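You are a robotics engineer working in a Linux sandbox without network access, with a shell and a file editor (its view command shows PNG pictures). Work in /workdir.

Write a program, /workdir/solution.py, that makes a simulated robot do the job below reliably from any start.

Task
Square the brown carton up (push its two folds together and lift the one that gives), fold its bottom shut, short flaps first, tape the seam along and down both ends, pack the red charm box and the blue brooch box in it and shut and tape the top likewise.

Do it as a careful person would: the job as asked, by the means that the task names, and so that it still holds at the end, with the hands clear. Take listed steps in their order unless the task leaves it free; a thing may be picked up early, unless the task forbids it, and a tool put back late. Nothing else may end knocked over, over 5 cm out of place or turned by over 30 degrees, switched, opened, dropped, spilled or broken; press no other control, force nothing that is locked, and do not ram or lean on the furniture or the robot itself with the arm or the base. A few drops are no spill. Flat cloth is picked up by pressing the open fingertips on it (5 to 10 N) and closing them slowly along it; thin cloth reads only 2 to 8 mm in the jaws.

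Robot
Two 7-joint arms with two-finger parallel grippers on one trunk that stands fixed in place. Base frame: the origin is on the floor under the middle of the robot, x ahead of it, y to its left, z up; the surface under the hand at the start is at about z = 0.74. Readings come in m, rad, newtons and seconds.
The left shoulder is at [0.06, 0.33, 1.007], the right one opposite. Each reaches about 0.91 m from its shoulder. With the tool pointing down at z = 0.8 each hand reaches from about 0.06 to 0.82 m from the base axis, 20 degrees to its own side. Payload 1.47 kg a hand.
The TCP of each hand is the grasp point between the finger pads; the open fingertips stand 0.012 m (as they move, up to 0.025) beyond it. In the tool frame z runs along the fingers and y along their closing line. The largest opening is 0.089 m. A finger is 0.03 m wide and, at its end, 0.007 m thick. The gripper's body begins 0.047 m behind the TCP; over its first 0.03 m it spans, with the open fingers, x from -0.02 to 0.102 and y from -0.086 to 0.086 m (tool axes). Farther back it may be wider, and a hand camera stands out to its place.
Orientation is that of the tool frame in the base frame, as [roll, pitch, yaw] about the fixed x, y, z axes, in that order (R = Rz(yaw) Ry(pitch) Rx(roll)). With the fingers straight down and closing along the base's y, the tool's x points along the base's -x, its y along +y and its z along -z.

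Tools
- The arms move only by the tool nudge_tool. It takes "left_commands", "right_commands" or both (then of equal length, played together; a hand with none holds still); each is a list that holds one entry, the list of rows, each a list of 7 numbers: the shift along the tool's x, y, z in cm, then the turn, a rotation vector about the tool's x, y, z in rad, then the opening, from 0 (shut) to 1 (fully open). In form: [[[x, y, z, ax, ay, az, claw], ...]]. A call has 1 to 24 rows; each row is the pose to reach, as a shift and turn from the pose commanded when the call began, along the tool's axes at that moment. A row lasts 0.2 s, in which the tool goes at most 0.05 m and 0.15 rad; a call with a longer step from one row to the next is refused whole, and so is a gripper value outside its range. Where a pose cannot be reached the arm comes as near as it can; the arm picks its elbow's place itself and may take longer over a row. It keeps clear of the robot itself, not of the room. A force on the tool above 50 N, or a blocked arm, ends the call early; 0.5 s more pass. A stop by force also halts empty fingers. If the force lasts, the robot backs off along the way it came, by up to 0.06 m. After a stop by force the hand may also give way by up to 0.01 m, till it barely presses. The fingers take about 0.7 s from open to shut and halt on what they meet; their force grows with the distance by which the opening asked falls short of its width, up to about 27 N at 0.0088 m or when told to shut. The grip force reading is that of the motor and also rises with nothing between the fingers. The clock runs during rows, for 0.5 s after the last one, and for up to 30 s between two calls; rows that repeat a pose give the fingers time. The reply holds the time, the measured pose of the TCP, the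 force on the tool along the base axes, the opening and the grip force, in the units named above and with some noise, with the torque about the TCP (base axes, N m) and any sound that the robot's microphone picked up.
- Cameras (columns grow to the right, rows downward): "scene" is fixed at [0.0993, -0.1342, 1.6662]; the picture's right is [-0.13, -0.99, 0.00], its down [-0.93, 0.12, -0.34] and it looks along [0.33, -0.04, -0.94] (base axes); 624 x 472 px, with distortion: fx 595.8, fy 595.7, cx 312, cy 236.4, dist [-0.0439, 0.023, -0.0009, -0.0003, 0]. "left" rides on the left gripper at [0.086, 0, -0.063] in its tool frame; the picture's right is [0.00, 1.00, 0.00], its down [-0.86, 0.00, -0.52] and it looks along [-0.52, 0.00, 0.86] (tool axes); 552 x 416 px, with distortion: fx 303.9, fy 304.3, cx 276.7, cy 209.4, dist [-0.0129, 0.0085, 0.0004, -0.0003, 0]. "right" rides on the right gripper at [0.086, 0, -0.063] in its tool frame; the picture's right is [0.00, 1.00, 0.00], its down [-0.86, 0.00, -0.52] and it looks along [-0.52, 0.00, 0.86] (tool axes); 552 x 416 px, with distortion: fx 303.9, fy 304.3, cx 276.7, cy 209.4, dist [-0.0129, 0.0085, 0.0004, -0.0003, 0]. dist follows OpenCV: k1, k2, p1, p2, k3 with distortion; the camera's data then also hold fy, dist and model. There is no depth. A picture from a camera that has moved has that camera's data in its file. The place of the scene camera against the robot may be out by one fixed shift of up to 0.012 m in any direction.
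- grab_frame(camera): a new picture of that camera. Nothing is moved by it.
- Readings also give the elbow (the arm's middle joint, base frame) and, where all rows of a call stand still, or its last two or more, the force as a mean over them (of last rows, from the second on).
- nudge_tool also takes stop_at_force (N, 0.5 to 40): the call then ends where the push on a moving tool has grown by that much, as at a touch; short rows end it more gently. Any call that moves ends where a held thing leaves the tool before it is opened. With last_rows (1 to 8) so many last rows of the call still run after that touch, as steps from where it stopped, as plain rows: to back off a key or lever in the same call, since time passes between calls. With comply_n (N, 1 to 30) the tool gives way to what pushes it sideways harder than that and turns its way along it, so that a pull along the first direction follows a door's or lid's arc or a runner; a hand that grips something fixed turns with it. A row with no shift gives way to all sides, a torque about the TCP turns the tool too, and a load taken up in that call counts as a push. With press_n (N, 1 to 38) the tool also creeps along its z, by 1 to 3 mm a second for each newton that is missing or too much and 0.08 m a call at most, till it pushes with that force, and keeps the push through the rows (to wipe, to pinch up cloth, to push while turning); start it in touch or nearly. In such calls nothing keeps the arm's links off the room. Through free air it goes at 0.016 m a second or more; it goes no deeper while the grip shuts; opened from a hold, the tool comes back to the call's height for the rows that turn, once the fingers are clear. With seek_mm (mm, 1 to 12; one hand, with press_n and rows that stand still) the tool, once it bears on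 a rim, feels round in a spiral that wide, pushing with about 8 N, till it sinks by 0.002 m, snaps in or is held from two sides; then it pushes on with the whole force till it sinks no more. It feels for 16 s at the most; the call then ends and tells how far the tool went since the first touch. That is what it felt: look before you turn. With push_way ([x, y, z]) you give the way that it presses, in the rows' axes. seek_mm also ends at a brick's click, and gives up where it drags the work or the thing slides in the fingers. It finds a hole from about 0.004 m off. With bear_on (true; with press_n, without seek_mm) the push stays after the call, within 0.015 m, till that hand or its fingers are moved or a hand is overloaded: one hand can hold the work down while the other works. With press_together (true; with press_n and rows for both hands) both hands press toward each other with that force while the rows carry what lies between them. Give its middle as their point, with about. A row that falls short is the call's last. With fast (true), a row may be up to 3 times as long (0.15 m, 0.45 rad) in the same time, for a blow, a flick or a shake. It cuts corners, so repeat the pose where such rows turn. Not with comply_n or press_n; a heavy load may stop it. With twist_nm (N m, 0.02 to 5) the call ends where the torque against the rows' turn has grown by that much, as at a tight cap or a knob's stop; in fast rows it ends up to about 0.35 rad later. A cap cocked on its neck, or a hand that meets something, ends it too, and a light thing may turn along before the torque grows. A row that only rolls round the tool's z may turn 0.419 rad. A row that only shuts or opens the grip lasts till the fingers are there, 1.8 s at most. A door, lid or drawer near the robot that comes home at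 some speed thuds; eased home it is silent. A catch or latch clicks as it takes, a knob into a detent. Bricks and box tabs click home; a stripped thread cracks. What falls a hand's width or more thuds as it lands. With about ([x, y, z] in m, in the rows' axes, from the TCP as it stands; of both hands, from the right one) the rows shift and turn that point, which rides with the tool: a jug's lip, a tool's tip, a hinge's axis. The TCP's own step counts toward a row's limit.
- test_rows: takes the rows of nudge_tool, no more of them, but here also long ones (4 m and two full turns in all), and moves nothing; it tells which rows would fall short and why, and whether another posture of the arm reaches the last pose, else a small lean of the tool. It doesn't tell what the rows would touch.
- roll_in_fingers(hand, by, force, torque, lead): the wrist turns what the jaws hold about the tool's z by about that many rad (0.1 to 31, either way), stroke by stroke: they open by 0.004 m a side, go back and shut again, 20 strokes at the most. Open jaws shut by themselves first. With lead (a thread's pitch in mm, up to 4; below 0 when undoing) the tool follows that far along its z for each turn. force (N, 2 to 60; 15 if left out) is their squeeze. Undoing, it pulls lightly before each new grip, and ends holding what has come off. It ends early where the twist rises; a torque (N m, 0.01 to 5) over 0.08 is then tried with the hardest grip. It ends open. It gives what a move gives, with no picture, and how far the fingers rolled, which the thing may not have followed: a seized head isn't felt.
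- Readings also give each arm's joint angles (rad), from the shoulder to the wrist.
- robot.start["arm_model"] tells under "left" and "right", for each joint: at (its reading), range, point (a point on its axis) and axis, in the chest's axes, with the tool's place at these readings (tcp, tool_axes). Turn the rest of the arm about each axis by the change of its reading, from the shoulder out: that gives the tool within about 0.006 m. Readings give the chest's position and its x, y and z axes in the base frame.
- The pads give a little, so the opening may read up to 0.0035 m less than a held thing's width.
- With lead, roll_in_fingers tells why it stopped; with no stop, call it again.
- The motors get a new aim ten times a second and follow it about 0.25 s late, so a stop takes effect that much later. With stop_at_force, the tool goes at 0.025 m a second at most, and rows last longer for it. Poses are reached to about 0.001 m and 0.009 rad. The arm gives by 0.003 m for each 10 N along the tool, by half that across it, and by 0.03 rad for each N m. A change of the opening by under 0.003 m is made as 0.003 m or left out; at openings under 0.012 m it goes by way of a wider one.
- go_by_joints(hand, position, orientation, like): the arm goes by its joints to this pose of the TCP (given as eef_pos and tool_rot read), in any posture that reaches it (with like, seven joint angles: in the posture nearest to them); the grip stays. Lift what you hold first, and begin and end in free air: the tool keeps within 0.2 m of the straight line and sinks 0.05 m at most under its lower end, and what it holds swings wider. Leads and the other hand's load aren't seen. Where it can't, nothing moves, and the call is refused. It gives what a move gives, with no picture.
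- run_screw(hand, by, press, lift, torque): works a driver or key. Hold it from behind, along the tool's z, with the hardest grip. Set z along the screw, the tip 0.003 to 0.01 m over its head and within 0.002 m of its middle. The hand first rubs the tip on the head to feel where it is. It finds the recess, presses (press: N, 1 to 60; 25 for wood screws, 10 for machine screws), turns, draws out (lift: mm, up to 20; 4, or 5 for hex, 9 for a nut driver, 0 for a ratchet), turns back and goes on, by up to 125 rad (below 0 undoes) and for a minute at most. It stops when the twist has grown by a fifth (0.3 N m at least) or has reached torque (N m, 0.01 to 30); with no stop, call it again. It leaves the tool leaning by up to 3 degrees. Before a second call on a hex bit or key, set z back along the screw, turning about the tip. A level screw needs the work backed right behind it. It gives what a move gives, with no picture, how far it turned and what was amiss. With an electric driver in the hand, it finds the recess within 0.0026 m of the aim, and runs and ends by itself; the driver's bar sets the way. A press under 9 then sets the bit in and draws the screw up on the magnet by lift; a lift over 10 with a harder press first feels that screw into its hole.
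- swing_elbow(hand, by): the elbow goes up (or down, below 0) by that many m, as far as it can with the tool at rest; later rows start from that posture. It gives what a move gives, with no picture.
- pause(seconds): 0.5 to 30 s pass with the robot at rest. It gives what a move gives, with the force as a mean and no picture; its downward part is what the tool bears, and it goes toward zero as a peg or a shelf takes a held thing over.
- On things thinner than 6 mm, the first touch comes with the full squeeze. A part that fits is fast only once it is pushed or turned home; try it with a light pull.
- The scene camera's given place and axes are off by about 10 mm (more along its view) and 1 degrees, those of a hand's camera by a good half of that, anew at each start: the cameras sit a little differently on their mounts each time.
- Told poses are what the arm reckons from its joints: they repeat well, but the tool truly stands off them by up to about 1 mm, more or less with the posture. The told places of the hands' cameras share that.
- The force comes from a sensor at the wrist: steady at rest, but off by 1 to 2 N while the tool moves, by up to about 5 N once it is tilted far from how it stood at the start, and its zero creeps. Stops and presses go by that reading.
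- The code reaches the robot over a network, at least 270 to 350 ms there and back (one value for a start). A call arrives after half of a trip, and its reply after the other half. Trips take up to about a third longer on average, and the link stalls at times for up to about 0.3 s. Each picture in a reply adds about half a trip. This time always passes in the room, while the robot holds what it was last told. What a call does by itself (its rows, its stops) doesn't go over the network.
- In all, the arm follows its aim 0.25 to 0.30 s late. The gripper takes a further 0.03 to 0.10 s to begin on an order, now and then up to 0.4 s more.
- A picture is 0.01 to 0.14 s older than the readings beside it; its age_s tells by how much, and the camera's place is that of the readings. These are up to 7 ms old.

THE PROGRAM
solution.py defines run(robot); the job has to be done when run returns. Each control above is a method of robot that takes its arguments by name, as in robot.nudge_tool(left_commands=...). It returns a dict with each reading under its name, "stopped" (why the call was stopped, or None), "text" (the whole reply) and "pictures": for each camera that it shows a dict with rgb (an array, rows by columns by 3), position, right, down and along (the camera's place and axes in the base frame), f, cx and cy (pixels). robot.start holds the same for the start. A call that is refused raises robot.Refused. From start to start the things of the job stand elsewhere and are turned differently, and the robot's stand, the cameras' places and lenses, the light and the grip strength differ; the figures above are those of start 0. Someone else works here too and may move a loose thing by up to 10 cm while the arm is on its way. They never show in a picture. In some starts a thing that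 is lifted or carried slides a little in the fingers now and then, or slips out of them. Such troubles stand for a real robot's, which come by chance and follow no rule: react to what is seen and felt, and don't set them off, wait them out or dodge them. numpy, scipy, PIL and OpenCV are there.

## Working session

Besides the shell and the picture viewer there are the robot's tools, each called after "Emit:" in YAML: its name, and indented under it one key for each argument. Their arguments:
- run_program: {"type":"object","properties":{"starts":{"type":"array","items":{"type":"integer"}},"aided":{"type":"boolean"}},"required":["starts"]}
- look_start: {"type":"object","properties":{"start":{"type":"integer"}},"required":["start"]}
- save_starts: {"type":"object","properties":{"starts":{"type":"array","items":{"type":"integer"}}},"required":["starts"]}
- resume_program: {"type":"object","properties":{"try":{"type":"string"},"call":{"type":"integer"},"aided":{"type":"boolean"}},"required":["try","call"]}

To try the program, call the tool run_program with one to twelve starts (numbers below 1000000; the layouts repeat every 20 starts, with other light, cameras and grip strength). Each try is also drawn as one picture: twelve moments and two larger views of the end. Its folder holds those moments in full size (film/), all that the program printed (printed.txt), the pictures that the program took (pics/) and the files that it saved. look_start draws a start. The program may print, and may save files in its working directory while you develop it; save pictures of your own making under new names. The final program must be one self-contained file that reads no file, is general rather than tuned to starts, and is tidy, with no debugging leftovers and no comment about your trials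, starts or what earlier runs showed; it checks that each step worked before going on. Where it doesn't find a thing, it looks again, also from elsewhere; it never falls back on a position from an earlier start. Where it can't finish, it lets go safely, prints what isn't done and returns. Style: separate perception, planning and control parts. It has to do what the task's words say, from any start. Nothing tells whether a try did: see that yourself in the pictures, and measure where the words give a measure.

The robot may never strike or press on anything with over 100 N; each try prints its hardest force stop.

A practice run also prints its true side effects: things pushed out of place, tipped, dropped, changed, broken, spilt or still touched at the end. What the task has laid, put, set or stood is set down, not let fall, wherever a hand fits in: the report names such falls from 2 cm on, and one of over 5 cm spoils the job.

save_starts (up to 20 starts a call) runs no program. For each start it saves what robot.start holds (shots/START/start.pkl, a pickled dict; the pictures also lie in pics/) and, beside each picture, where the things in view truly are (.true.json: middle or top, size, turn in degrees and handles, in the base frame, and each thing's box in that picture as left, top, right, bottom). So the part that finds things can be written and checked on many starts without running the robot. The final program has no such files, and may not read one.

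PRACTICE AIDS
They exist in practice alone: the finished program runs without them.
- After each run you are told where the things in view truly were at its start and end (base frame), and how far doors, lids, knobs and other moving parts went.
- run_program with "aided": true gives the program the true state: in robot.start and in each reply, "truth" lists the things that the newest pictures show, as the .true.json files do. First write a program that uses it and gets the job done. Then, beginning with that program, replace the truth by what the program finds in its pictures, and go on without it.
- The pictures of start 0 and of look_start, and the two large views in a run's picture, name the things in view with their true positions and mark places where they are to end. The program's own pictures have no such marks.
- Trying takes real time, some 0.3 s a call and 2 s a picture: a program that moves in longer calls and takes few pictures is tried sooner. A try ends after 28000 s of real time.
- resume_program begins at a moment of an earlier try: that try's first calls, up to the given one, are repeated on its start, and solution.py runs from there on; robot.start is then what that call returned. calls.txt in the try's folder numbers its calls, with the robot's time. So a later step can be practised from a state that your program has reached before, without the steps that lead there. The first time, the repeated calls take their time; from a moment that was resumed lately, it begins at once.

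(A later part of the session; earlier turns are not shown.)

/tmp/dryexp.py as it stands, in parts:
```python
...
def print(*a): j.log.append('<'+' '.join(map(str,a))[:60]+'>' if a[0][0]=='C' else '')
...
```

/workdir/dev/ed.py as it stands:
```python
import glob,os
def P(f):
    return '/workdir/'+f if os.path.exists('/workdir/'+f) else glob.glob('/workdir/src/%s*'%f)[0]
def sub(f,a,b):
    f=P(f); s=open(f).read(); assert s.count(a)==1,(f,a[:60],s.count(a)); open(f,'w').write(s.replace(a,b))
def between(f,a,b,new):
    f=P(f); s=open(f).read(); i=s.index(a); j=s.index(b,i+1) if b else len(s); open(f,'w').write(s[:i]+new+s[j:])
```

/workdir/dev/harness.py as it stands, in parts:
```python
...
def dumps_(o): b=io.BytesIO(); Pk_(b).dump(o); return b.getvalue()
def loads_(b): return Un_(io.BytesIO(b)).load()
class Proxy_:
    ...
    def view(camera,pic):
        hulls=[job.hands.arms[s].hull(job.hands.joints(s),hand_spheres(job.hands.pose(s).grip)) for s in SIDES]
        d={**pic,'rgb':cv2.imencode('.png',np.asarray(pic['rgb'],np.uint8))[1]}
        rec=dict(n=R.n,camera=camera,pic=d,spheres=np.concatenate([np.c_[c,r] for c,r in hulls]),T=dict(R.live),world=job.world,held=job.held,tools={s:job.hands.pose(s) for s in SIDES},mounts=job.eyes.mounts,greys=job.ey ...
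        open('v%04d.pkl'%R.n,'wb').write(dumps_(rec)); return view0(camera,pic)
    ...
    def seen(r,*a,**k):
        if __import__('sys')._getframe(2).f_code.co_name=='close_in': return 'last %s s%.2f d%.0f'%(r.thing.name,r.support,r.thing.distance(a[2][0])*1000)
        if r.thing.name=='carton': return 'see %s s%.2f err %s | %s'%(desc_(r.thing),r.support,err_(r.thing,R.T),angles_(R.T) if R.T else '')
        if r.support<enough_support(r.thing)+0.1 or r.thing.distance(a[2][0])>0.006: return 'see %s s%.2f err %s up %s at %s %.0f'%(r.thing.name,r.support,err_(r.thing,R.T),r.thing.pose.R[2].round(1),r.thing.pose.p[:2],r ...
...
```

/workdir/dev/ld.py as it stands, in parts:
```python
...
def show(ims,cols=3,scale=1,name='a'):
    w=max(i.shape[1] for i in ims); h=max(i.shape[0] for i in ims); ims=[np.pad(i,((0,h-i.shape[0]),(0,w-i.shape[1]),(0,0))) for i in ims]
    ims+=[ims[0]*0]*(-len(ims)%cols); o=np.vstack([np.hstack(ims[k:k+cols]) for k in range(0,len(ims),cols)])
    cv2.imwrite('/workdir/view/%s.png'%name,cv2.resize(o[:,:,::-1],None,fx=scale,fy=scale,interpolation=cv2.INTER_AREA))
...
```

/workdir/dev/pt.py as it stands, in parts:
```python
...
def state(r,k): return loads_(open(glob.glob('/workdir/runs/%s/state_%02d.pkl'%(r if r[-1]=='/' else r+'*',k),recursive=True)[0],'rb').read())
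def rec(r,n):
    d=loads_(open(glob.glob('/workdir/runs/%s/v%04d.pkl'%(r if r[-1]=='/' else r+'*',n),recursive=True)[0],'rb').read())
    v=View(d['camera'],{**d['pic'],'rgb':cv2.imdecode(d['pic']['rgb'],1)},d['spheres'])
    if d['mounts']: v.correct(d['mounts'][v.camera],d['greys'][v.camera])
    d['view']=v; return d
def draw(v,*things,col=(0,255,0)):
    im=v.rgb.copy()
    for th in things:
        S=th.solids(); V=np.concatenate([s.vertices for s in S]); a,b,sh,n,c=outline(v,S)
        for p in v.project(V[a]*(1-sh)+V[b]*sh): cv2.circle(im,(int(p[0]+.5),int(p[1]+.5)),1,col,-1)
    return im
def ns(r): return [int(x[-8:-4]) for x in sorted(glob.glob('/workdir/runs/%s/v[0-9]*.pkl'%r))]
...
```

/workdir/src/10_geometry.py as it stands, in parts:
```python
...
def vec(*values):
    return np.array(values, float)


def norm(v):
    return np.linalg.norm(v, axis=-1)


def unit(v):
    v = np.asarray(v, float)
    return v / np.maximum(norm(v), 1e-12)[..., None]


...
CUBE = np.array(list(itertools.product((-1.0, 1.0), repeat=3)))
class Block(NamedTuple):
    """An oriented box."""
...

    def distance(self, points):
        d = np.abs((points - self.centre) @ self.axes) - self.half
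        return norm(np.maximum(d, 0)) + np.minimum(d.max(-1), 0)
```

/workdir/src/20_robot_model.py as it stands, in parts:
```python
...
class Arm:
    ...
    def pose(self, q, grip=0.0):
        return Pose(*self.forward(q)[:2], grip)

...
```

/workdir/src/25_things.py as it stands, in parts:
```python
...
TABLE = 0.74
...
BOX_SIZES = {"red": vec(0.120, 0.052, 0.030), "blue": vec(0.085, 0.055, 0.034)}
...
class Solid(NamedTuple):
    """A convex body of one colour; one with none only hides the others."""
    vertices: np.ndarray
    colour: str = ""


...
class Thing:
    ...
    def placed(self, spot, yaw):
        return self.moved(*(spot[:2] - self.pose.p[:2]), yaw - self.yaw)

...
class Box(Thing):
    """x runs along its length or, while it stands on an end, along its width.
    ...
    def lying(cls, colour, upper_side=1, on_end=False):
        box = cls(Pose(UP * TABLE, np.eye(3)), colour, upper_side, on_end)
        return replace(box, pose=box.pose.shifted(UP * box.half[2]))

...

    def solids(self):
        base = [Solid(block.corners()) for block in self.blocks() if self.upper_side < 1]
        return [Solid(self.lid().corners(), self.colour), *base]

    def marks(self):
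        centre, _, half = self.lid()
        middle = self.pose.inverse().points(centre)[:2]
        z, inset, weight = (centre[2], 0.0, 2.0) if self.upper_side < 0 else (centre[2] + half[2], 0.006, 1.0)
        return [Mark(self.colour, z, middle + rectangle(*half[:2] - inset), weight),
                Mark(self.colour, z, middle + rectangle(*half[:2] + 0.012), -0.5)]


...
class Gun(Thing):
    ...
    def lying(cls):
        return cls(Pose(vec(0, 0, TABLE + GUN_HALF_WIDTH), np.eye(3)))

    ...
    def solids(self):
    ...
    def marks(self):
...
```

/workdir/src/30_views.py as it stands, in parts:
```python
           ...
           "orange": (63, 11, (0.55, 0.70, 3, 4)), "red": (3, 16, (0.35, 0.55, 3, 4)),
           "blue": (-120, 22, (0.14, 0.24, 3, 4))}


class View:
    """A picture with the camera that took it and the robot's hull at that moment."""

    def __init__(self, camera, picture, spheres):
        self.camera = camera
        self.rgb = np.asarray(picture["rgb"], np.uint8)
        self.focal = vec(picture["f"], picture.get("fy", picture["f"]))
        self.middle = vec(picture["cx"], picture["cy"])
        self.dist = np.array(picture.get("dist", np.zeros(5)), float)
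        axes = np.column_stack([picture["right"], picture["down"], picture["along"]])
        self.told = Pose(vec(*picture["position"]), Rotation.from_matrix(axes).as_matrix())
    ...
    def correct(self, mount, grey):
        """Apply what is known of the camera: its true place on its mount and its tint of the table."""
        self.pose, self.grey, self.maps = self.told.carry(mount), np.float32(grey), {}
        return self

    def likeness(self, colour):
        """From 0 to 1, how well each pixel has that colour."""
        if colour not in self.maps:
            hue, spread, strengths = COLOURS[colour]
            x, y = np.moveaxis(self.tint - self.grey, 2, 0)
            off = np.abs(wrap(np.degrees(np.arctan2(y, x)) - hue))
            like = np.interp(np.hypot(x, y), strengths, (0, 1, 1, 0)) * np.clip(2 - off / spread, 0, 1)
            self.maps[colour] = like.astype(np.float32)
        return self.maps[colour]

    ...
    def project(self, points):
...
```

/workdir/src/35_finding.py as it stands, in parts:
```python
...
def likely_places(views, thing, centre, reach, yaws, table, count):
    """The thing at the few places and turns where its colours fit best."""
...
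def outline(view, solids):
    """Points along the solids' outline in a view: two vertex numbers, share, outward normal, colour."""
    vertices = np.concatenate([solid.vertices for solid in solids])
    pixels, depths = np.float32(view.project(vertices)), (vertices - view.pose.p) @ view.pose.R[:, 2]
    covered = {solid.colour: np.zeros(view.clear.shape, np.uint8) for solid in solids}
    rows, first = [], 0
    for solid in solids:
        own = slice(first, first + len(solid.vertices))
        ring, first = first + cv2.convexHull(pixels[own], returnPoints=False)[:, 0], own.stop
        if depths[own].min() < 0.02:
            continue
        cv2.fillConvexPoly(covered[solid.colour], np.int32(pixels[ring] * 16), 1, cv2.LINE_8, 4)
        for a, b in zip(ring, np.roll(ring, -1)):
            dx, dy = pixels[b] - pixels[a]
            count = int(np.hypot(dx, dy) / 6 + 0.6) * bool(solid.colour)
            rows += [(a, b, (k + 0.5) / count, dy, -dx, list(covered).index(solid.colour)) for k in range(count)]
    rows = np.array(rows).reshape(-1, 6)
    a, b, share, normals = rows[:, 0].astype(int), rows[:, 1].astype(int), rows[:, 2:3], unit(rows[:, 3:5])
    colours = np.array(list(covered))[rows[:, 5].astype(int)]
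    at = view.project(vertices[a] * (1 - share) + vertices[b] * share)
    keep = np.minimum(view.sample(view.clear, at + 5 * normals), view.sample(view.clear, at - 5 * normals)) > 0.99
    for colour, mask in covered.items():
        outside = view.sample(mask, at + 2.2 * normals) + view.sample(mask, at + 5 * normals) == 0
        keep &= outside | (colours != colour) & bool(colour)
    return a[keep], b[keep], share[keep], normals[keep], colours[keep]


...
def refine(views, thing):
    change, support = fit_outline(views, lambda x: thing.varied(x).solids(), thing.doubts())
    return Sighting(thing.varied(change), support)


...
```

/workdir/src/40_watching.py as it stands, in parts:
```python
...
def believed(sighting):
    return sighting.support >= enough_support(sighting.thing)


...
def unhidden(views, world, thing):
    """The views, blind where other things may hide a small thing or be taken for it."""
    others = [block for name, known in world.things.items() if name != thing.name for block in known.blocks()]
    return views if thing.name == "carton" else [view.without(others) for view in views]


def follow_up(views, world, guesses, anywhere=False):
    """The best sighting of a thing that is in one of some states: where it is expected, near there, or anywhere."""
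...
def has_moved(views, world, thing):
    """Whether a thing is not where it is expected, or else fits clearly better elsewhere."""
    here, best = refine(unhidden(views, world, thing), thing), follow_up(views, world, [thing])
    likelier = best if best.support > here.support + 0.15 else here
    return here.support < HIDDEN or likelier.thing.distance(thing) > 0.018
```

Emit:
run_program:
  starts: [142,144,145,146,147,149]
  aided: true

```text
start 142: the program ran to its end; ended at 1717 s after 992 calls; force stops 0; side effects: none; picture: runs/093_start142/film.png
truly, at the start (base frame, m): brown carton middle [0.363, -0.117, 0.742], turned -71.0 degrees; red charm box middle [0.615, 0.036, 0.755], turned 85.0 degrees; brown carton inside top [0.321, -0.131, 0.818], turned -71.0 degrees; blue brooch box middle [0.484, 0.072, 0.757], turned -131.0 degrees; brown carton back wall middle [0.412, -0.259, 0.751], turned to 178.0 degrees (shut 90.0, open 0.0); brown carton back bottom flap middle [0.327, -0.287, 0.751], turned to 0.0 degrees (shut 90.0, open 0.0); brown carton left top flap middle [0.434, -0.061, 0.748], turned to 0.0 degrees (shut 90.0, open 0.0); brown carton back top flap middle [0.496, -0.23, 0.751], turned to 0.0 degrees (shut 90.0, open 0.0); brown carton front top flap middle [0.447, -0.088, 0.742], turned to 0.0 degrees (shut 90.0, open 0.0); brown carton left wall middle [0.354, -0.088, 0.748], turned to 2.0 degrees (shut 90.0, open 0.0); brown carton front bottom flap middle [0.279, -0.145, 0.742], turned to 0.0 degrees (shut 90.0, open 0.0); brown carton left bottom flap middle [0.273, -0.116, 0.748], turned to 0.0 degrees (shut 90.0, open 0.0); red tape gun middle [0.389, -0.503, 0.769], turned -1.0 degrees; carton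 leaflet middle [0.713, -0.245, 0.873], turned -94.0 degrees
truly, at the end (base frame, m): brown carton middle [0.332, -0.109, 0.792], turned 37.0 degrees; red tape gun middle [0.383, -0.503, 0.769], turned 2.0 degrees; brown carton front top flap middle [0.355, -0.139, 0.843], turned to 90.3 degrees (shut 90.0, open 0.0); brown carton right top flap middle [0.437, -0.129, 0.839], turned to 90.0 degrees (shut 90.0, open 0.0)
truly, parts that move: brown carton back wall turns from 90 (shut) to 0 (open) degrees: 178 at the start, 45 to 178 on the way, 92.6 at the end; brown carton back bottom flap turns from 90 (shut) to 0 (open) degrees: 0 at the start, -2.3 to 90.3 on the way, 90.1 at the end; brown carton left top flap turns from 90 (shut) to 0 (open) degrees: 0 at the start, 0 to 127.8 on the way, 90 at the end; brown carton back top flap turns from 90 (shut) to 0 (open) degrees: 0 at the start, -1.9 to 90.3 on the way, 90.3 at the end; brown carton front top flap turns from 90 (shut) to 0 (open) degrees: 0 at the start, -2.2 to 90.7 on the way, 90.3 at the end; brown carton left wall turns from 90 (shut) to 0 (open) degrees: 2 at the start, 2 to 135 on the way, 87.4 at the end; brown carton front bottom flap turns from 90 (shut) to 0 (open) degrees: 0 at the start, -0.8 to 90.7 on the way, 90.1 at the end; brown carton left bottom flap turns from 90 (shut) to 0 (open) degrees: 0 at the start, 0 to 123 on the way, 89.8 at the end
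Could: variant {'red': 'side', 'blue': 'down'}
Could not pack the red box yet: the hands have no room at the red box
Could not pack the blue box yet: the blue box does not keep still
end #992 t=1715 real 2111

start 144: the program ran to its end; ended at 1379 s after 798 calls; force stops 0; side effects: none; picture: runs/093_start144/film.png
truly, at the start (base frame, m): brown carton middle [0.495, -0.067, 0.742], turned 13.0 degrees; red charm box middle [0.659, 0.211, 0.755], turned -99.0 degrees; brown carton inside top [0.505, -0.111, 0.818], turned 13.0 degrees; blue brooch box middle [0.507, 0.159, 0.757], turned -141.0 degrees; brown carton left bottom flap middle [0.485, -0.157, 0.748], turned to 0.0 degrees (shut 90.0, open 0.0); brown carton front bottom flap middle [0.515, -0.154, 0.742], turned to 0.0 degrees (shut 90.0, open 0.0); brown carton left wall middle [0.466, -0.074, 0.748], turned to 2.0 degrees (shut 90.0, open 0.0); brown carton left top flap middle [0.447, 0.009, 0.748], turned to 0.0 degrees (shut 90.0, open 0.0); brown carton front top flap middle [0.475, 0.019, 0.742], turned to 0.0 degrees (shut 90.0, open 0.0); brown carton back top flap middle [0.621, 0.053, 0.751], turned to 0.0 degrees (shut 90.0, open 0.0); red tape gun middle [0.591, -0.352, 0.769], turned 9.0 degrees; brown carton back bottom flap middle [0.661, -0.12, 0.751], turned to 0.0 degrees (shut 90.0, open 0.0); brown carton back wall middle [0.641, -0.033, 0.751], turned to 178.0 degrees (shut 90.0, open 0.0)
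truly, at the end (base frame, m): brown carton middle [0.539, -0.274, 0.792], turned -157.0 degrees; brown carton right top flap middle [0.442, -0.23, 0.839], turned to 89.9 degrees (shut 90.0, open 0.0); brown carton front top flap middle [0.524, -0.239, 0.843], turned to 90.2 degrees (shut 90.0, open 0.0); brown carton right wall middle [0.408, -0.246, 0.792], turned to 87.4 degrees (shut 90.0, open 0.0); brown carton back top flap middle [0.488, -0.17, 0.843], turned to 90.1 degrees (shut 90.0, open 0.0); brown carton left top flap middle [0.57, -0.179, 0.839], turned to 89.9 degrees (shut 90.0, open 0.0)
truly, parts that move: brown carton left bottom flap turns from 90 (shut) to 0 (open) degrees: 0 at the start, 0 to 128.3 on the way, 89.7 at the end; brown carton front bottom flap turns from 90 (shut) to 0 (open) degrees: 0 at the start, -2.3 to 90.3 on the way, 90 at the end; brown carton left wall turns from 90 (shut) to 0 (open) degrees: 2 at the start, 2 to 135 on the way, 87.4 at the end; brown carton left top flap turns from 90 (shut) to 0 (open) degrees: 0 at the start, 0 to 120.3 on the way, 89.9 at the end; brown carton front top flap turns from 90 (shut) to 0 (open) degrees: 0 at the start, -2.3 to 90.3 on the way, 90.2 at the end; brown carton back top flap turns from 90 (shut) to 0 (open) degrees: 0 at the start, -2 to 90.1 on the way, 90.1 at the end; brown carton back bottom flap turns from 90 (shut) to 0 (open) degrees: 0 at the start, -0.3 to 90.7 on the way, 90.1 at the end; brown carton back wall turns from 90 (shut) to 0 (open) degrees: 178 at the start, 45 to 178 on the way, 92.6 at the end
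Could: variant {'red': 'end', 'blue': 'side'}
Could not tape the bottom yet: the tape gun had slid in the fingers
Could not pack the blue box yet: stopped in row 12 (left hand): the held thing left the tool; the commanded pose is now the measur
end #798 t=1377 real 1803

start 145: the program ran to its end; ended at 1305 s after 808 calls; force stops 0; side effects: none; picture: runs/093_start145/film.png
truly, at the start (base frame, m): brown carton middle [0.524, 0.029, 0.742], turned -59.0 degrees; red charm box middle [0.627, 0.24, 0.755], turned 77.0 degrees; brown carton inside top [0.486, 0.006, 0.818], turned -59.0 degrees; blue brooch box middle [0.431, 0.202, 0.757], turned -111.0 degrees; brown carton back bottom flap middle [0.524, -0.145, 0.751], turned to 0.0 degrees (shut 90.0, open 0.0); brown carton front bottom flap middle [0.448, -0.016, 0.742], turned to 0.0 degrees (shut 90.0, open 0.0); brown carton left bottom flap middle [0.436, 0.012, 0.748], turned to 0.0 degrees (shut 90.0, open 0.0); brown carton back wall middle [0.601, -0.1, 0.751], turned to 178.0 degrees (shut 90.0, open 0.0); brown carton left wall middle [0.509, 0.055, 0.748], turned to 2.0 degrees (shut 90.0, open 0.0); brown carton left top flap middle [0.582, 0.098, 0.748], turned to 0.0 degrees (shut 90.0, open 0.0); brown carton back top flap middle [0.677, -0.055, 0.751], turned to 0.0 degrees (shut 90.0, open 0.0); brown carton front top flap middle [0.601, 0.074, 0.742], turned to 0.0 degrees (shut 90.0, open 0.0); red tape gun middle [0.563, -0.372, 0.769], turned 6.0 degrees
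truly, at the end (base frame, m): brown carton middle [0.523, -0.012, 0.792], turned -20.0 degrees; red charm box middle [0.631, 0.239, 0.755], turned -164.0 degrees; brown carton inside top [0.497, -0.084, 0.748], turned -20.0 degrees; blue brooch box middle [0.431, 0.202, 0.757], turned -111.0 degrees; brown carton back top flap middle [0.477, -0.159, 0.881], turned to 0.1 degrees (shut 90.0, open 0.0); brown carton front top flap middle [0.522, -0.013, 0.881], turned to 0.8 degrees (shut 90.0, open 0.0); brown carton left top flap middle [0.399, -0.05, 0.877], turned to 0.1 degrees (shut 90.0, open 0.0)
truly, parts that move: brown carton back bottom flap turns from 90 (shut) to 0 (open) degrees: 0 at the start, -0.9 to 90.4 on the way, 90.2 at the end; brown carton front bottom flap turns from 90 (shut) to 0 (open) degrees: 0 at the start, -2.4 to 90.7 on the way, 90.3 at the end; brown carton left bottom flap turns from 90 (shut) to 0 (open) degrees: 0 at the start, 0 to 125.7 on the way, 89.9 at the end; brown carton back wall turns from 90 (shut) to 0 (open) degrees: 178 at the start, 45 to 178 on the way, 92.6 at the end; brown carton left wall turns from 90 (shut) to 0 (open) degrees: 2 at the start, 2 to 135 on the way, 87.4 at the end; brown carton left top flap turns from 90 (shut) to 0 (open) degrees: 0 at the start, 0 to 0.1 on the way, 0.1 at the end; brown carton back top flap turns from 90 (shut) to 0 (open) degrees: 0 at the start, -0.1 to 1.7 on the way, 0.1 at the end; brown carton front top flap turns from 90 (shut) to 0 (open) degrees: 0 at the start, -0.3 to 1 on the way, 0.8 at the end
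Could: variant {'red': 'down', 'blue': 'end'}
Could not pack the red box yet: the red box does not keep still
Could not pack the red box yet: the red box does not keep still
Could not pack the red box yet: the red box does not keep still
Could not pack the red box yet: the red box does not keep still
Could not pack the red box yet: the red box does not keep still
end #808 t=1301 real 1477

start 146: the program ran to its end; ended at 930 s after 531 calls; force stops 0; side effects: none; picture: runs/093_start146/film.png
truly, at the start (base frame, m): brown carton middle [0.494, -0.018, 0.742], turned -98.0 degrees; red charm box middle [0.604, 0.224, 0.755], turned 6.0 degrees; brown carton inside top [0.45, -0.012, 0.818], turned -98.0 degrees; blue brooch box middle [0.35, 0.183, 0.757], turned -128.0 degrees; brown carton back bottom flap middle [0.386, -0.155, 0.751], turned to 0.0 degrees (shut 90.0, open 0.0); brown carton back wall middle [0.474, -0.167, 0.751], turned to 178.0 degrees (shut 90.0, open 0.0); brown carton front bottom flap middle [0.406, -0.006, 0.742], turned to 0.0 degrees (shut 90.0, open 0.0); brown carton left bottom flap middle [0.414, 0.023, 0.748], turned to 0.0 degrees (shut 90.0, open 0.0); brown carton left wall middle [0.498, 0.012, 0.748], turned to 2.0 degrees (shut 90.0, open 0.0); brown carton back top flap middle [0.562, -0.178, 0.751], turned to 0.0 degrees (shut 90.0, open 0.0); brown carton front top flap middle [0.582, -0.03, 0.742], turned to 0.0 degrees (shut 90.0, open 0.0); brown carton left top flap middle [0.582, 0.0, 0.748], turned to 0.0 degrees (shut 90.0, open 0.0); red tape gun middle [0.499, -0.37, 0.769], turned 9.0 degrees
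truly, at the end (base frame, m): brown carton middle [0.425, -0.18, 0.792], turned -179.0 degrees; red charm box middle [0.605, 0.225, 0.8], turned -34.0 degrees; brown carton inside top [0.423, -0.103, 0.748], turned -179.0 degrees; blue brooch box middle [0.35, 0.183, 0.757], turned -128.0 degrees; brown carton front top flap middle [0.425, -0.18, 0.881], turned to 0.1 degrees (shut 90.0, open 0.0); brown carton back top flap middle [0.415, -0.027, 0.881], turned to -0.3 degrees (shut 90.0, open 0.0); brown carton right top flap middle [0.313, -0.106, 0.877], turned to 0.0 degrees (shut 90.0, open 0.0); red tape gun middle [0.496, -0.373, 0.769], turned 11.0 degrees
truly, parts that move: brown carton back bottom flap turns from 90 (shut) to 0 (open) degrees: 0 at the start, -0.1 to 90.3 on the way, 90.2 at the end; brown carton back wall turns from 90 (shut) to 0 (open) degrees: 178 at the start, 45 to 178 on the way, 92.6 at the end; brown carton front bottom flap turns from 90 (shut) to 0 (open) degrees: 0 at the start, -2.3 to 90.7 on the way, 90.2 at the end; brown carton left bottom flap turns from 90 (shut) to 0 (open) degrees: 0 at the start, 0 to 124.3 on the way, 89.9 at the end; brown carton left wall turns from 90 (shut) to 0 (open) degrees: 2 at the start, 2 to 135 on the way, 87.4 at the end; brown carton back top flap turns from 90 (shut) to 0 (open) degrees: 0 at the start, -2.1 to 2.1 on the way, -0.3 at the end; brown carton front top flap turns from 90 (shut) to 0 (open) degrees: 0 at the start, -0.8 to 0.8 on the way, 0.1 at the end; brown carton left top flap turns from 90 (shut) to 0 (open) degrees: 0 at the start, 0 to 0.5 on the way, 0.5 at the end
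Could: variant {'red': 'end', 'blue': 'side'}
Could not pack the red box yet: the red box has moved
Could not pack the red box yet: the red box has moved
Could not pack the red box yet: the red box has moved
Could not pack the red box yet: the red box has moved
Could not pack the red box yet: the red box has moved
end #531 t=928 real 1122

start 147: the program ran to its end; ended at 1585 s after 974 calls; force stops 0; side effects: none; picture: runs/093_start147/film.png
truly, at the start (base frame, m): brown carton middle [0.53, -0.108, 0.742], turned -94.0 degrees; red charm box middle [0.533, 0.141, 0.755], turned 62.0 degrees; brown carton inside top [0.485, -0.104, 0.818], turned -94.0 degrees; blue brooch box middle [0.403, 0.087, 0.757], turned 12.0 degrees; brown carton back bottom flap middle [0.431, -0.251, 0.751], turned to 0.0 degrees (shut 90.0, open 0.0); brown carton front bottom flap middle [0.441, -0.101, 0.742], turned to 0.0 degrees (shut 90.0, open 0.0); brown carton left bottom flap middle [0.447, -0.071, 0.748], turned to 0.0 degrees (shut 90.0, open 0.0); brown carton back wall middle [0.519, -0.257, 0.751], turned to 178.0 degrees (shut 90.0, open 0.0); brown carton right bottom flap middle [0.432, -0.281, 0.744], turned to -0.0 degrees (shut 90.0, open 0.0); brown carton left wall middle [0.532, -0.078, 0.748], turned to 2.0 degrees (shut 90.0, open 0.0); brown carton right wall middle [0.517, -0.287, 0.744], turned to 2.0 degrees (shut 90.0, open 0.0); brown carton back top flap middle [0.608, -0.264, 0.751], turned to 0.0 degrees (shut 90.0, open 0.0); brown carton left top flap middle [0.617, -0.084, 0.748], turned to 0.0 degrees (shut 90.0, open 0.0); brown carton front top flap middle [0.619, -0.114, 0.742], turned to 0.0 degrees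 (shut 90.0, open 0.0); brown carton right top flap middle [0.602, -0.293, 0.744], turned to -0.0 degrees (shut 90.0, open 0.0); carton leaflet middle [0.778, -0.107, 0.873], turned -80.0 degrees
truly, at the end (base frame, m): brown carton middle [0.465, -0.192, 0.792], turned -180.0 degrees; red charm box middle [0.535, 0.142, 0.766], turned 19.0 degrees; blue brooch box middle [0.403, 0.087, 0.757], turned 12.0 degrees; brown carton back top flap middle [0.458, -0.039, 0.881], turned to 1.1 degrees (shut 90.0, open 0.0); brown carton right top flap middle [0.355, -0.115, 0.877], turned to 0.2 degrees (shut 90.0, open 0.0); brown carton front top flap middle [0.465, -0.192, 0.881], turned to 0.0 degrees (shut 90.0, open 0.0); brown carton back wall middle [0.458, -0.038, 0.792], turned to 92.5 degrees (shut 90.0, open 0.0)
truly, parts that move: brown carton back bottom flap turns from 90 (shut) to 0 (open) degrees: 0 at the start, -0.1 to 90.7 on the way, 90.2 at the end; brown carton front bottom flap turns from 90 (shut) to 0 (open) degrees: 0 at the start, -2.2 to 90.3 on the way, 90.2 at the end; brown carton left bottom flap turns from 90 (shut) to 0 (open) degrees: 0 at the start, 0 to 136.6 on the way, 89.9 at the end; brown carton back wall turns from 90 (shut) to 0 (open) degrees: 178 at the start, 45 to 178 on the way, 92.5 at the end; brown carton right bottom flap turns from 90 (shut) to 0 (open) degrees: -0 at the start, -0 to 122.8 on the way, 89.9 at the end; brown carton left wall turns from 90 (shut) to 0 (open) degrees: 2 at the start, 2 to 135 on the way, 87.5 at the end; brown carton right wall turns from 90 (shut) to 0 (open) degrees: 2 at the start, 2 to 135 on the way, 87.5 at the end; brown carton back top flap turns from 90 (shut) to 0 (open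) degrees: 0 at the start, -0.4 to 1.1 on the way, 1.1 at the end
Could: variant {'red': 'side', 'blue': 'side'}
Could not pack the red box yet: the red box does not keep still
Could not pack the red box yet: the red box does not keep still
Could not pack the red box yet: the red box does not keep still
Could not pack the red box yet: the red box does not keep still
Could not pack the red box yet: the red box does not keep still
end #974 t=1582 real 1740

start 149: the program ran to its end; ended at 1108 s after 639 calls; force stops 0; side effects: none; picture: runs/093_start149/film.png
truly, at the start (base frame, m): brown carton middle [0.436, -0.104, 0.742], turned -100.0 degrees; red charm box middle [0.484, 0.108, 0.755], turned -163.0 degrees; brown carton inside top [0.392, -0.096, 0.818], turned -100.0 degrees; blue brooch box middle [0.372, 0.112, 0.757], turned 60.0 degrees; brown carton back top flap middle [0.496, -0.268, 0.751], turned to 0.0 degrees (shut 90.0, open 0.0); brown carton back wall middle [0.409, -0.252, 0.751], turned to 178.0 degrees (shut 90.0, open 0.0); brown carton back bottom flap middle [0.321, -0.236, 0.751], turned to 0.0 degrees (shut 90.0, open 0.0); brown carton front top flap middle [0.523, -0.12, 0.742], turned to 0.0 degrees (shut 90.0, open 0.0); brown carton left top flap middle [0.525, -0.09, 0.748], turned to 0.0 degrees (shut 90.0, open 0.0); red tape gun middle [0.502, -0.469, 0.769], turned 12.0 degrees; brown carton left wall middle [0.441, -0.075, 0.748], turned to 2.0 degrees (shut 90.0, open 0.0); brown carton front bottom flap middle [0.348, -0.089, 0.742], turned to 0.0 degrees (shut 90.0, open 0.0); brown carton left bottom flap middle [0.357, -0.06, 0.748], turned to 0.0 degrees (shut 90.0, open 0.0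); carton leaflet middle [0.764, -0.152, 0.873], turned -83.0 degrees
truly, at the end (base frame, m): brown carton middle [0.369, -0.122, 0.792], turned 87.0 degrees; red charm box middle [0.439, -0.083, 0.762], turned 137.0 degrees; brown carton inside top [0.446, -0.126, 0.748], turned 87.0 degrees; blue brooch box middle [0.372, 0.113, 0.782], turned 100.0 degrees; brown carton right top flap middle [0.452, -0.016, 0.877], turned to 0.4 degrees (shut 90.0, open 0.0); brown carton left top flap middle [0.44, -0.229, 0.877], turned to 0.0 degrees (shut 90.0, open 0.0); red tape gun middle [0.498, -0.471, 0.769], turned 14.0 degrees
truly, parts that move: brown carton back top flap turns from 90 (shut) to 0 (open) degrees: 0 at the start, -2.3 to 2.5 on the way, -0.1 at the end; brown carton back wall turns from 90 (shut) to 0 (open) degrees: 178 at the start, 45 to 178 on the way, 92.6 at the end; brown carton back bottom flap turns from 90 (shut) to 0 (open) degrees: 0 at the start, -2.3 to 90.3 on the way, 90.2 at the end; brown carton front top flap turns from 90 (shut) to 0 (open) degrees: 0 at the start, -1.2 to 0.9 on the way, 0 at the end; brown carton left top flap turns from 90 (shut) to 0 (open) degrees: 0 at the start, 0 to 0 on the way, 0 at the end; brown carton left wall turns from 90 (shut) to 0 (open) degrees: 2 at the start, 2 to 135 on the way, 87.4 at the end; brown carton front bottom flap turns from 90 (shut) to 0 (open) degrees: 0 at the start, -0.3 to 90.7 on the way, 90.2 at the end; brown carton left bottom flap turns from 90 (shut) to 0 (open) degrees: 0 at the start, 0 to 130 on the way, 89.9 at the end
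Could: variant {'red': 'down', 'blue': 'end'}
Could not pack the blue box yet: the blue box has moved
Could not pack the blue box yet: the blue box has moved
Could not pack the blue box yet: the blue box has moved
Could not pack the blue box yet: the blue box has moved
Could not pack the blue box yet: the blue box has moved
end #639 t=1106 real 1320
```

```bash
cd /workdir; for s in 145 146 147 149; do echo == $s; awk '/UPSET/{n=0;b=""} {if(n<19 && $0!~/see [0-9]/ && $0!~/see (red|blue)/){b=b"\n"$0;n++}} END{print b}' runs/093_start$s/log.txt | cut -c1-100 | head -13; done; for s in 142 144; do echo == $s; grep -A40 "^\[10\]" runs/093_start$s/log.txt | grep -v "see " | cut -c1-100 | head -0;  grep "UPSET\|STOOD\|Could\| held .* box" runs/093_start$s/log.txt | cut -c1-110;  grep -A4 "^\[12\]" runs/093_start$s/log.txt | grep see | tail -1; done
```

```text
== 145

UPSET #430 red down {'centre': [0.631, 0.239, 0.755], 'yaw': -164.0, 'tilt': 180}
      box red 0 False s0.81 -61,6,11/0.3
      box red 0 False s0.71 -57,-6,11/0.5
      box red 0 False s0.71 -57,-7,11/0.5
      box red 0 False s0.71 -56,-10,11/0.7
      box red 0 False s0.74 -57,-7,11/0.6
Could not pack the red box yet: the red box does not keep still
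      box red 0 False s0.74 -57,-7,11/0.6
      box red 0 False s0.74 -57,-7,11/0.5
      box red 0 False s0.75 -57,-7,11/0.6
      box red 0 False s0.71 -57,-8,11/0.6
      box red 0 False s0.76 -57,-7,11/0.6
== 146

UPSET #406 red end {'centre': [0.605, 0.225, 0.8], 'yaw': -34.0, 'tilt': 90}
      box red 0 True s0.95 -8,-10,0/-89.9
   #420 at red box cost 0.77 {'l': (1, 60)} err -7,-10,0/89.9 
      box red 0 True s0.20 -9,-0,0/89.9
Could not pack the red box yet: the red box has moved
      box red 0 True s0.95 -8,-10,0/-89.8
      box red 0 True s0.95 -8,-10,0/-89.7
   #445 at red box cost 0.77 {'l': (1, 60)} err -8,-10,0/-89.8 
      box red 0 True s0.20 -9,-0,0/-89.8
Could not pack the red box yet: the red box has moved
      box red 0 True s0.98 -8,-10,0/-89.8
      box red 0 True s0.98 -8,-10,0/-89.9
== 147

UPSET #584 red side {'centre': [0.535, 0.142, 0.766], 'yaw': 19.0, 'tilt': 90}
      box red -1 False s0.74 43,-2,-11/-6.0
      box red -1 False s0.74 43,-1,-11/-6.0
      box red -1 False s0.73 43,-1,-11/-6.0
      box red -1 False s0.74 43,-1,-11/-6.0
      box red -1 False s0.73 42,-1,-11/-6.0
Could not pack the red box yet: the red box does not keep still
      box red -1 False s0.74 43,-2,-11/-6.0
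      box red -1 False s0.76 44,-5,-11/-6.0
      box red -1 False s0.74 43,-1,-11/-6.0
      box red -1 False s0.73 42,-1,-11/-6.0
      box red -1 False s0.74 43,-2,-11/-6.0
== 149

UPSET #507 blue end {'centre': [0.372, 0.113, 0.782], 'yaw': 100.0, 'tilt': 90}
      box blue 0 True s1.00 -16,-2,0/89.2
   #522 at blue box cost 1.01 {'r': (1, 45)} err -16,-3,0/88.6 
      box blue 0 True s0.20 -3,-2,0/83.6
Could not pack the blue box yet: the blue box has moved
      box blue 0 True s1.00 -16,-2,0/89.3
      box blue 0 True s1.00 -16,-2,0/89.5
   #547 at blue box cost 1.02 {'r': (1, 45)} err -16,-3,0/89.5 
      box blue 0 True s0.20 -3,-2,0/84.5
Could not pack the blue box yet: the blue box has moved
      box blue 0 True s1.00 -16,-2,0/89.5
      box blue 0 True s1.00 -16,-2,0/89.5
== 142
Could: variant {'red': 'side', 'blue': 'down'}
Could not pack the red box yet: the hands have no room at the red box
   #414 held red box s1.00 d [-0.  0. -1.] [ 0.  -0.4 -0. ] err -1,-1,-1/0.5
   #444 held red box s0.71 d [ 1. -0. -3.] [-0.  -2.9  0. ] err -1,1,-3/0.1
STOOD {'centre': [0.515, 0.124, 0.782], 'yaw': 145.0, 'tilt': 90} True -1,-0,0/88.0
Could not pack the blue box yet: the blue box does not keep still
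   #807 held blue box s1.00 d [ 0.  0. -0.] [-0.  -1.6  0. ] err 1,-0,-0/0.3
   #843 see 418,-95,-10 sk87 70,70,2,0 s0.93 err -1,3,2/-0.4 | sk87 B90,90,90,90 T66,67,0,0 @429,-21
== 144
Could: variant {'red': 'end', 'blue': 'side'}
Could not tape the bottom yet: the tape gun had slid in the fingers
STOOD {'centre': [0.659, 0.21, 0.8], 'yaw': -19.0, 'tilt': 90} True 0,-1,0/88.2
UPSET #478 red end {'centre': [0.659, 0.21, 0.8], 'yaw': -19.0, 'tilt': 90}
   #531 held red box s0.82 d [-1. -0. -1.] [-0.   0.6  0. ] err -1,-0,-1/0.1
STOOD {'centre': [0.508, 0.16, 0.782], 'yaw': -60.0, 'tilt': 90} True -1,-1,0/89.9
Could not pack the blue box yet: stopped in row 12 (left hand): the held thing left the tool; the commanded po
   #606 held blue box s0.10 d [-0.  0. -0.] [ 0.  0. -0.] err -1,-0,0/0.4
   #641 see 512,-71,-117 sk87 70,70,3,1 s0.88 err 0,0,2/0.5 | sk87 B90,90,90,90 T64,62,0,0 @582,-102
```

```bash
cd /workdir && cat > /tmp/e.py <<'EOF'
exec(open('/workdir/dev/ed.py').read())
sub('25','''    """A convex body of one colour; one with none only hides the others."""
    vertices: np.ndarray
    colour: str = ""
''','''    """A convex body of one colour; one with none only hides the others. With a normal, it is a one-sided face."""
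    vertices: np.ndarray
    colour: str = ""
    normal: np.ndarray = None

    def shows_to(self, eye):
        return self.normal is None or self.normal @ unit(eye - self.vertices.mean(0)) > 0.08
''')
between('25','''    def solids(self):
        base = [Solid(block''','''    def marks(self):''','''    def solids(self):
        lid = self.lid()
        if self.upper_side > 0:
            return [Solid(lid.corners(), self.colour)]
        lidward = lid.centre - self.pose.p
        base = Block(self.pose.p - 1.5 * lidward, lid.axes, self.half - 1.5 * (self.half - lid.half))
        return [Solid(corners, colour, normal) for block, colour in ((lid, self.colour), (base, "cream"))
                for corners, normal in block.faces() if normal @ unit(block.centre - self.pose.p) > -0.5]

''')
sub('10','''    def distance(self, points):
        d = np.abs((points''','''    def faces(self):
        """The corners and the outward normal of each face."""
        corners = self.corners()
        return [(corners[CUBE[:, k] == sign], sign * self.axes[:, k]) for k in range(3) for sign in (1, -1)]

    def distance(self, points):
        d = np.abs((points''')
sub('35','''        if depths[own].min() < 0.02:''','''        if depths[own].min() < 0.02 or not solid.shows_to(view.pose.p):''')
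sub('30','''"blue": (-120, 22, (0.14, 0.24, 3, 4))}''','''"blue": (-120, 22, (0.14, 0.24, 3, 4)), "cream": (68, 20, (0.04, 0.09, 0.26, 0.34))}''')
EOF
python3 /tmp/e.py; cat > dev/t_upset.py <<'EOF'
# upset boxes: data of run 093 etc.  groups() -> (run, colour, true box, [records])
exec(open('/workdir/dev/pt.py').read())
NAME={'red':'red charm box','blue':'blue brooch box'}
def kind(c,T):
    z=T['centre'][2]-TABLE; k=int(np.abs(BOX_SIZES[c]/2-z).argmin())
    if abs(BOX_SIZES[c][k]/2-z)>0.002 or T['tilt']<80: return None
    return ((0,True),(0,False),(-1,False))[k]
def episodes(rs=('089_start103','063_start44','066_start44','091_start103',*['093_start%d'%k for k in (142,144,145,146,147,149)])):
    for r in rs:
        E={}; cur={}
        for n in ns(r):
            d=loads_(open('/workdir/runs/%s/v%04d.pkl'%(r,n),'rb').read())
            for c in NAME:
                T=d['T'].get(NAME[c])
                if T: cur[c]=(c,kind(c,T),tuple(T['centre']),T['yaw'])
                if c in cur and cur[c][1] and not d['held']: E.setdefault(cur[c],[]).append(n)
        for (c,k,p,yaw),N in E.items(): yield r,c,k,vec(*p),yaw,N
def load(r,N):
    D=[rec(r+'/',n) for n in N]
    if r.startswith('089'):
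        S=state(r+'/',11)
        for d in D: d['world']=S['job']['world']; d['view'].correct(S['eyes']['mounts'][d['camera']],S['eyes']['greys'][d['camera']])
    return D
def paint(v,t):
    M={}
    for s in t.solids():
        if s.shows_to(v.pose.p) and ((s.vertices-v.pose.p)@v.pose.R[:,2]).min()>0.02: cv2.fillConvexPoly(M.setdefault(s.colour,np.zeros(v.clear.shape,np.uint8)),cv2.convexHull(np.int32(v.project(s.vertices))),1)
    return M
def true_box(c,k,p,yaw,D):
    def fit(t): return sum((m*(d['view'].likeness(c)-0.3)*d['view'].clear).sum() for d in D[:14] for cc,m in paint(d['view'],t).items() if cc==c)
    return max((Box.lying(c,*k).placed(p,yaw+a) for a in (0,90,180,270)),key=fit)
def groups(D):
    """tours (>=5 views ending in scene,left,right), triples and pairs"""
    out=[]; loose=[]; i=0
    while i<len(D):
        if D[i]['camera']!='scene': loose.append(D[i]); i+=1; continue
        g=[D[i]]; i+=1
        while i<len(D) and D[i]['n']==g[-1]['n']+1 and D[i]['camera']!='scene': g.append(D[i]); i+=1
        out.append(loose+g); loose=[]
    return out
def crops(D,t,*more,size=50):
    ims=[]
    for d in D:
        v=d['view']; u,=unhidden([v],d['world'],t); x,y=v.project(t.pose.p).astype(int); h,w=v.rgb.shape[:2]; s=max(size,int(0.085*v.focal[0]/norm(t.pose.p-v.pose.p)))
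        if 0<x<w and 0<y<h:
            im=draw(u,*(more or [t])); im=(im*(0.6+0.4*u.clear[...,None])).astype(np.uint8); ims.append(cv2.resize(np.pad(im,((s,s),(s,s),(0,0)))[y:y+2*s,x:x+2*s],(240,240),interpolation=cv2.INTER_CUBIC))
    return ims
EOF
cat > /tmp/t.py <<'EOF'
exec(open('/workdir/dev/t_upset.py').read())
EP=[]
for r,c,k,p,yaw,N in episodes():
    D=load(r,N[:34]); t=true_box(c,k,p,yaw,D); EP.append((r,N[:34],t)); px=[]
    for d in D:
        v,=unhidden([d['view']],d['world'],t); m=paint(v,t).get('cream')
        if m is not None:
            m=cv2.erode(m,np.ones((5,5)))*v.clear>0
            if m.sum()>8: px.append(np.r_[np.median(v.tint[m]-v.grey,0),np.median(v.soft[m][:,0])])
    px=np.array(px).reshape(-1,3); q=lambda a:np.percentile(a,(10,50,90)).round(2) if len(a) else ''
    print(r,c,k,len(N),[len(g) for g in groups(D)],'hue',q(np.degrees(np.arctan2(px[:,1],px[:,0])).round()),'str',q(norm(px[:,:2])),'R',q(px[:,2].round()))
open('/tmp/ep.pkl','wb').write(dumps_(EP))
EOF
python3 /tmp/t.py
```

```text
089_start103 blue (0, True) 11 [11] hue [61.6 62.  63.4] str [0.12 0.14 0.14] R [150.6 162.  220.8]
063_start44 red (0, False) 15 [11, 2, 2] hue [ 60.4  66.  139.6] str [0.07 0.12 0.15] R [140.6 242.  260. ]
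066_start44 red (0, False) 7 [3, 2, 2] hue [-105.1  115.   165. ] str [0.05 0.05 0.1 ] R [173.1 248.  257.1]
091_start103 blue (0, True) 29 [3, 4, 11, 2, 2, 3, 2, 2] hue [62. 63. 64.] str [0.12 0.13 0.13] R [168.1 179.  195.4]
093_start142 blue (0, True) 99 [3, 11, 2, 3, 11, 2, 2] hue [61.1 62.  65.7] str [0.08 0.13 0.15] R [128.9 171.  244.6]
093_start144 red (0, True) 15 [3, 3, 2, 3, 2, 2] hue [64.  64.5 65.9] str [0.12 0.14 0.15] R [156.7 180.5 205.3]
093_start144 blue (0, True) 7 [3, 2, 2] hue [-72.   81.  130.5] str [0.01 0.02 0.03] R [246.5 259.5 260. ]
093_start144 blue (0, False) 7 [3, 2, 2] hue [-106.8   -7.5   69.4] str [0.02 0.07 0.09] R [109.9 155.  222.5]
093_start145 red (0, True) 7 [3, 2, 2] hue [62. 62. 64.] str [0.13 0.14 0.18] R [ 94.8 158.  187.6]
093_start145 red (-1, False) 143 [3, 2, 3, 2, 3, 2, 3, 2, 3, 2, 3, 3, 2, 1] hue [ 61.   64.5 103.4] str [0.03 0.12 0.13] R [209.2 231.  260. ]
093_start146 red (0, True) 66 [3, 3, 2, 3, 2, 2, 3, 2, 3, 2, 2, 3, 2, 2] hue [58.7 61.  62. ] str [0.12 0.13 0.24] R [105.1 197.5 215. ]
093_start147 red (0, True) 18 [3, 11, 2, 2] hue [47. 59. 61.] str [0.09 0.12 0.24] R [ 87.  151.  225.4]
093_start147 red (0, False) 143 [3, 2, 3, 2, 3, 2, 3, 2, 3, 2, 3, 3, 2, 1] hue [ 63.   67.  113.4] str [0.07 0.08 0.09] R [202.6 221.  260. ]
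093_start149 red (0, True) 7 [3, 2, 2] hue [57.6 60.  61.6] str [0.1  0.12 0.14] R [135.2 188.  216.8]
093_start149 blue (0, True) 66 [3, 3, 2, 3, 2, 2, 3, 2, 3, 2, 2, 3, 2, 2] hue [51. 58. 63.] str [0.05 0.1  0.2 ] R [113.1 194.5 238.3]
```

```bash
cd /workdir && cat > /tmp/e.py <<'EOF'
exec(open('/workdir/dev/ed.py').read())
sub('30','''"cream": (68, 20, (0.04, 0.09, 0.26, 0.34))}''','''"cream": (62, 20, (0.04, 0.08, 0.24, 0.32))}''')
sub('30','''            self.maps[colour] = like.astype''','''            if colour == "cream":
                like = np.maximum(like, self.soft.min(2) > OVEREXPOSED)
            self.maps[colour] = like.astype''')
sub('30','''

class View:''','''
OVEREXPOSED = 235


class View:''')
EOF
python3 /tmp/e.py; sed -n 5,12p src/30_views.py; cat > dev/t_upset2.py <<'EOF'
exec(open('/workdir/dev/t_upset.py').read())
if len(sys.argv)>1: exec(sys.argv[1])
for r,N,t in loads_(open('/tmp/ep.pkl','rb').read()):
    G=groups(load(r,N)); o=[]; seen=Counter()
    for g in G:
        key=min(len(g),5); seen[key]+=1
        if len(g)<2 or seen[key]>(3 if key==2 else 2): continue
        V=[d['view'] for d in g]; W=g[-1]['world']
        if len(g)>2:
            s=follow_up(V,W,[Box.lying(t.colour).placed(t.pose.p+vec(0.1,0.05,0),0)],True); u=s.thing; e=norm(u.pose.p-t.pose.p)*1000
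            o.append('%s%s%.0f'%('T' if len(g)>4 else 'R','?' if not believed(s) else '+' if (u.upper_side,u.on_end)==(t.upper_side,t.on_end) and e<7 else '!%d%s/%.0f:'%(u.upper_side,'e'*u.on_end,e),s.support*100))
        else:
            s=refine(unhidden(V,W,t),t); d=s.thing.distance(t)*1000; o.append('p%.0f%s%s'%(s.support*100,'/d%.0f'%d if d>9 else '','MOVED'*int(has_moved(V,W,t))))
    print(r[-3:],t.colour,t.upper_side,'e'*t.on_end,*o,flush=True)
EOF
(OMP_NUM_THREADS=1 python3 dev/t_upset2.py > /tmp/a.txt &  OMP_NUM_THREADS=1 python3 dev/t_upset2.py "s0=Box.solids; Box.solids=lambda s:[x for x in s0(s) if x.colour!='cream']" > /tmp/b.txt; wait); cat /tmp/a.txt; echo; cat /tmp/b.txt
```

```text
# Hue, its leeway, and the strengths of tint at which likeness rises and falls, all against the table's grey.
COLOURS = {"grey": (0, 360, (-1, -0.5, 0.07, 0.13)), "tan": (57, 11, (0.24, 0.33, 0.60, 0.75)),
           "orange": (63, 11, (0.55, 0.70, 3, 4)), "red": (3, 16, (0.35, 0.55, 3, 4)),
           "blue": (-120, 22, (0.14, 0.24, 3, 4)), "cream": (62, 20, (0.04, 0.08, 0.24, 0.32))}

OVEREXPOSED = 235


103 blue 0 e T+97
t44 red 0  T+83 p85 p100
t44 red 0  R+89 p100 p100
103 blue 0 e R+98 R+94 T+96 p100 p100 R+97 p78
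142 blue 0 e R+95 T+99 p20MOVED R+100 T+97 p20MOVED p100
144 red 0 e R+88 R+90 p87 p88 p89
144 blue 0 e R+85 p90 p79
144 blue 0  R+93 p92/d39MOVED p88/d39MOVED
145 red 0 e R+93 p74 p65/d27MOVED
145 red -1  R!-1/48:43 p81 R+98 p81 p80
146 red 0 e R+89 R+89 p78 p78 p78/d9
147 red 0 e R+95 T+91 p79 p89/d23MOVED
147 red 0  R+90 p81/d18 R+100 p84/d18 p79/d18
149 red 0 e R+99 p72/d12 p94/d13
149 blue 0 e R+93 R+92 p66 p66 p71/d17

103 blue 0 e T+92
t44 red 0  T+92 p100 p20MOVED
t44 red 0  R+100 p100 p100
103 blue 0 e R+90 R+88 T+92 p20 p20 R+93 p74
142 blue 0 e R+90 T+98 p20 R?20 T+95 p20 p20
144 red 0 e R+90 R+90 p86/d18MOVED p85/d19MOVED p92
144 blue 0 e R+100 p100 p85
144 blue 0  R+90 p99/d38MOVED p91/d39MOVED
145 red 0 e R+100 p98 p20
145 red -1  R!-1/49:62 p97 R+97 p97 p93
146 red 0 e R+94 R+93 p81 p73 p20
147 red 0 e R+64 T+91 p82 p95/d29MOVED
147 red 0  R+100 p78/d18 R+100 p78/d18 p77/d18
149 red 0 e R+98 p81 p94/d13
149 blue 0 e R!0e/15:95 R!0e/15:95 p72 p66 p20
```

```bash
cd /workdir && python3 - <<'EOF'
exec(open('/workdir/dev/ed.py').read())
sub('30','}\n\nOVEREXPOSED','}\nOVEREXPOSED')
exec(open('/workdir/dev/t_upset.py').read())
EP=loads_(open('/tmp/ep.pkl','rb').read()); ims=[]
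for e,j in ((4,0),(7,0),(8,1),(11,1),(12,0),(13,0),(14,2)):
    r,N,t=EP[e]; g=[g for g in groups(load(r,N)) if len(g)==2][j]; V=[d['view'] for d in g]; W=g[-1]['world']; s=refine(unhidden(V,W,t),t); b=follow_up(V,W,[t])
    print(r,'%.2f'%s.support,((s.thing.pose.p-t.pose.p)*1000).round(),round(s.thing.yaw-t.yaw),'best %.2f'%b.support,((b.thing.pose.p-t.pose.p)*1000).round(),round(b.thing.yaw-t.yaw))
    c=crops(g,t,s.thing); ims+=c+[c[0]*0]*(2-len(c))
r,N,t=EP[9]; g=groups(load(r,N))[0]; V=[d['view'] for d in g]; W=g[-1]['world']; U=unhidden(V,W,t)
print([(((x.pose.p-t.pose.p)*1000).round(),round(x.yaw-t.yaw)) for x in likely_places(U,t,t.pose.p,0.2,np.arange(-180,181,5.),W.table,3)],refine(U,t).support)
ims+=crops(g,t); show(ims,6,0.9)
EOF
```

```text
093_start142 0.20 [ 1. -1.  0.] 2 best 0.59 [ 7. 10.  0.] 180
093_start144 0.92 [-0.  1.  0.] 14 best 0.92 [-0.  1.  0.] 14
093_start145 0.65 [0. 5. 0.] 8 best 0.65 [0. 5. 0.] 8
093_start147 0.89 [0. 4. 0.] 7 best 0.89 [0. 4. 0.] 7
093_start147 0.81 [1. 1. 0.] -6 best 0.81 [1. 1. 0.] -6
093_start149 0.72 [-0.  1.  0.] 4 best 0.72 [-0.  1.  0.] 4
093_start149 0.71 [-4. -2.  0.] 5 best 0.71 [-4. -2.  0.] 5
[(array([24., 40.,  0.]), -91), (array([24., 40.,  0.]), 89), (array([0., 0., 0.]), -1)] 0.9923076923076923
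```

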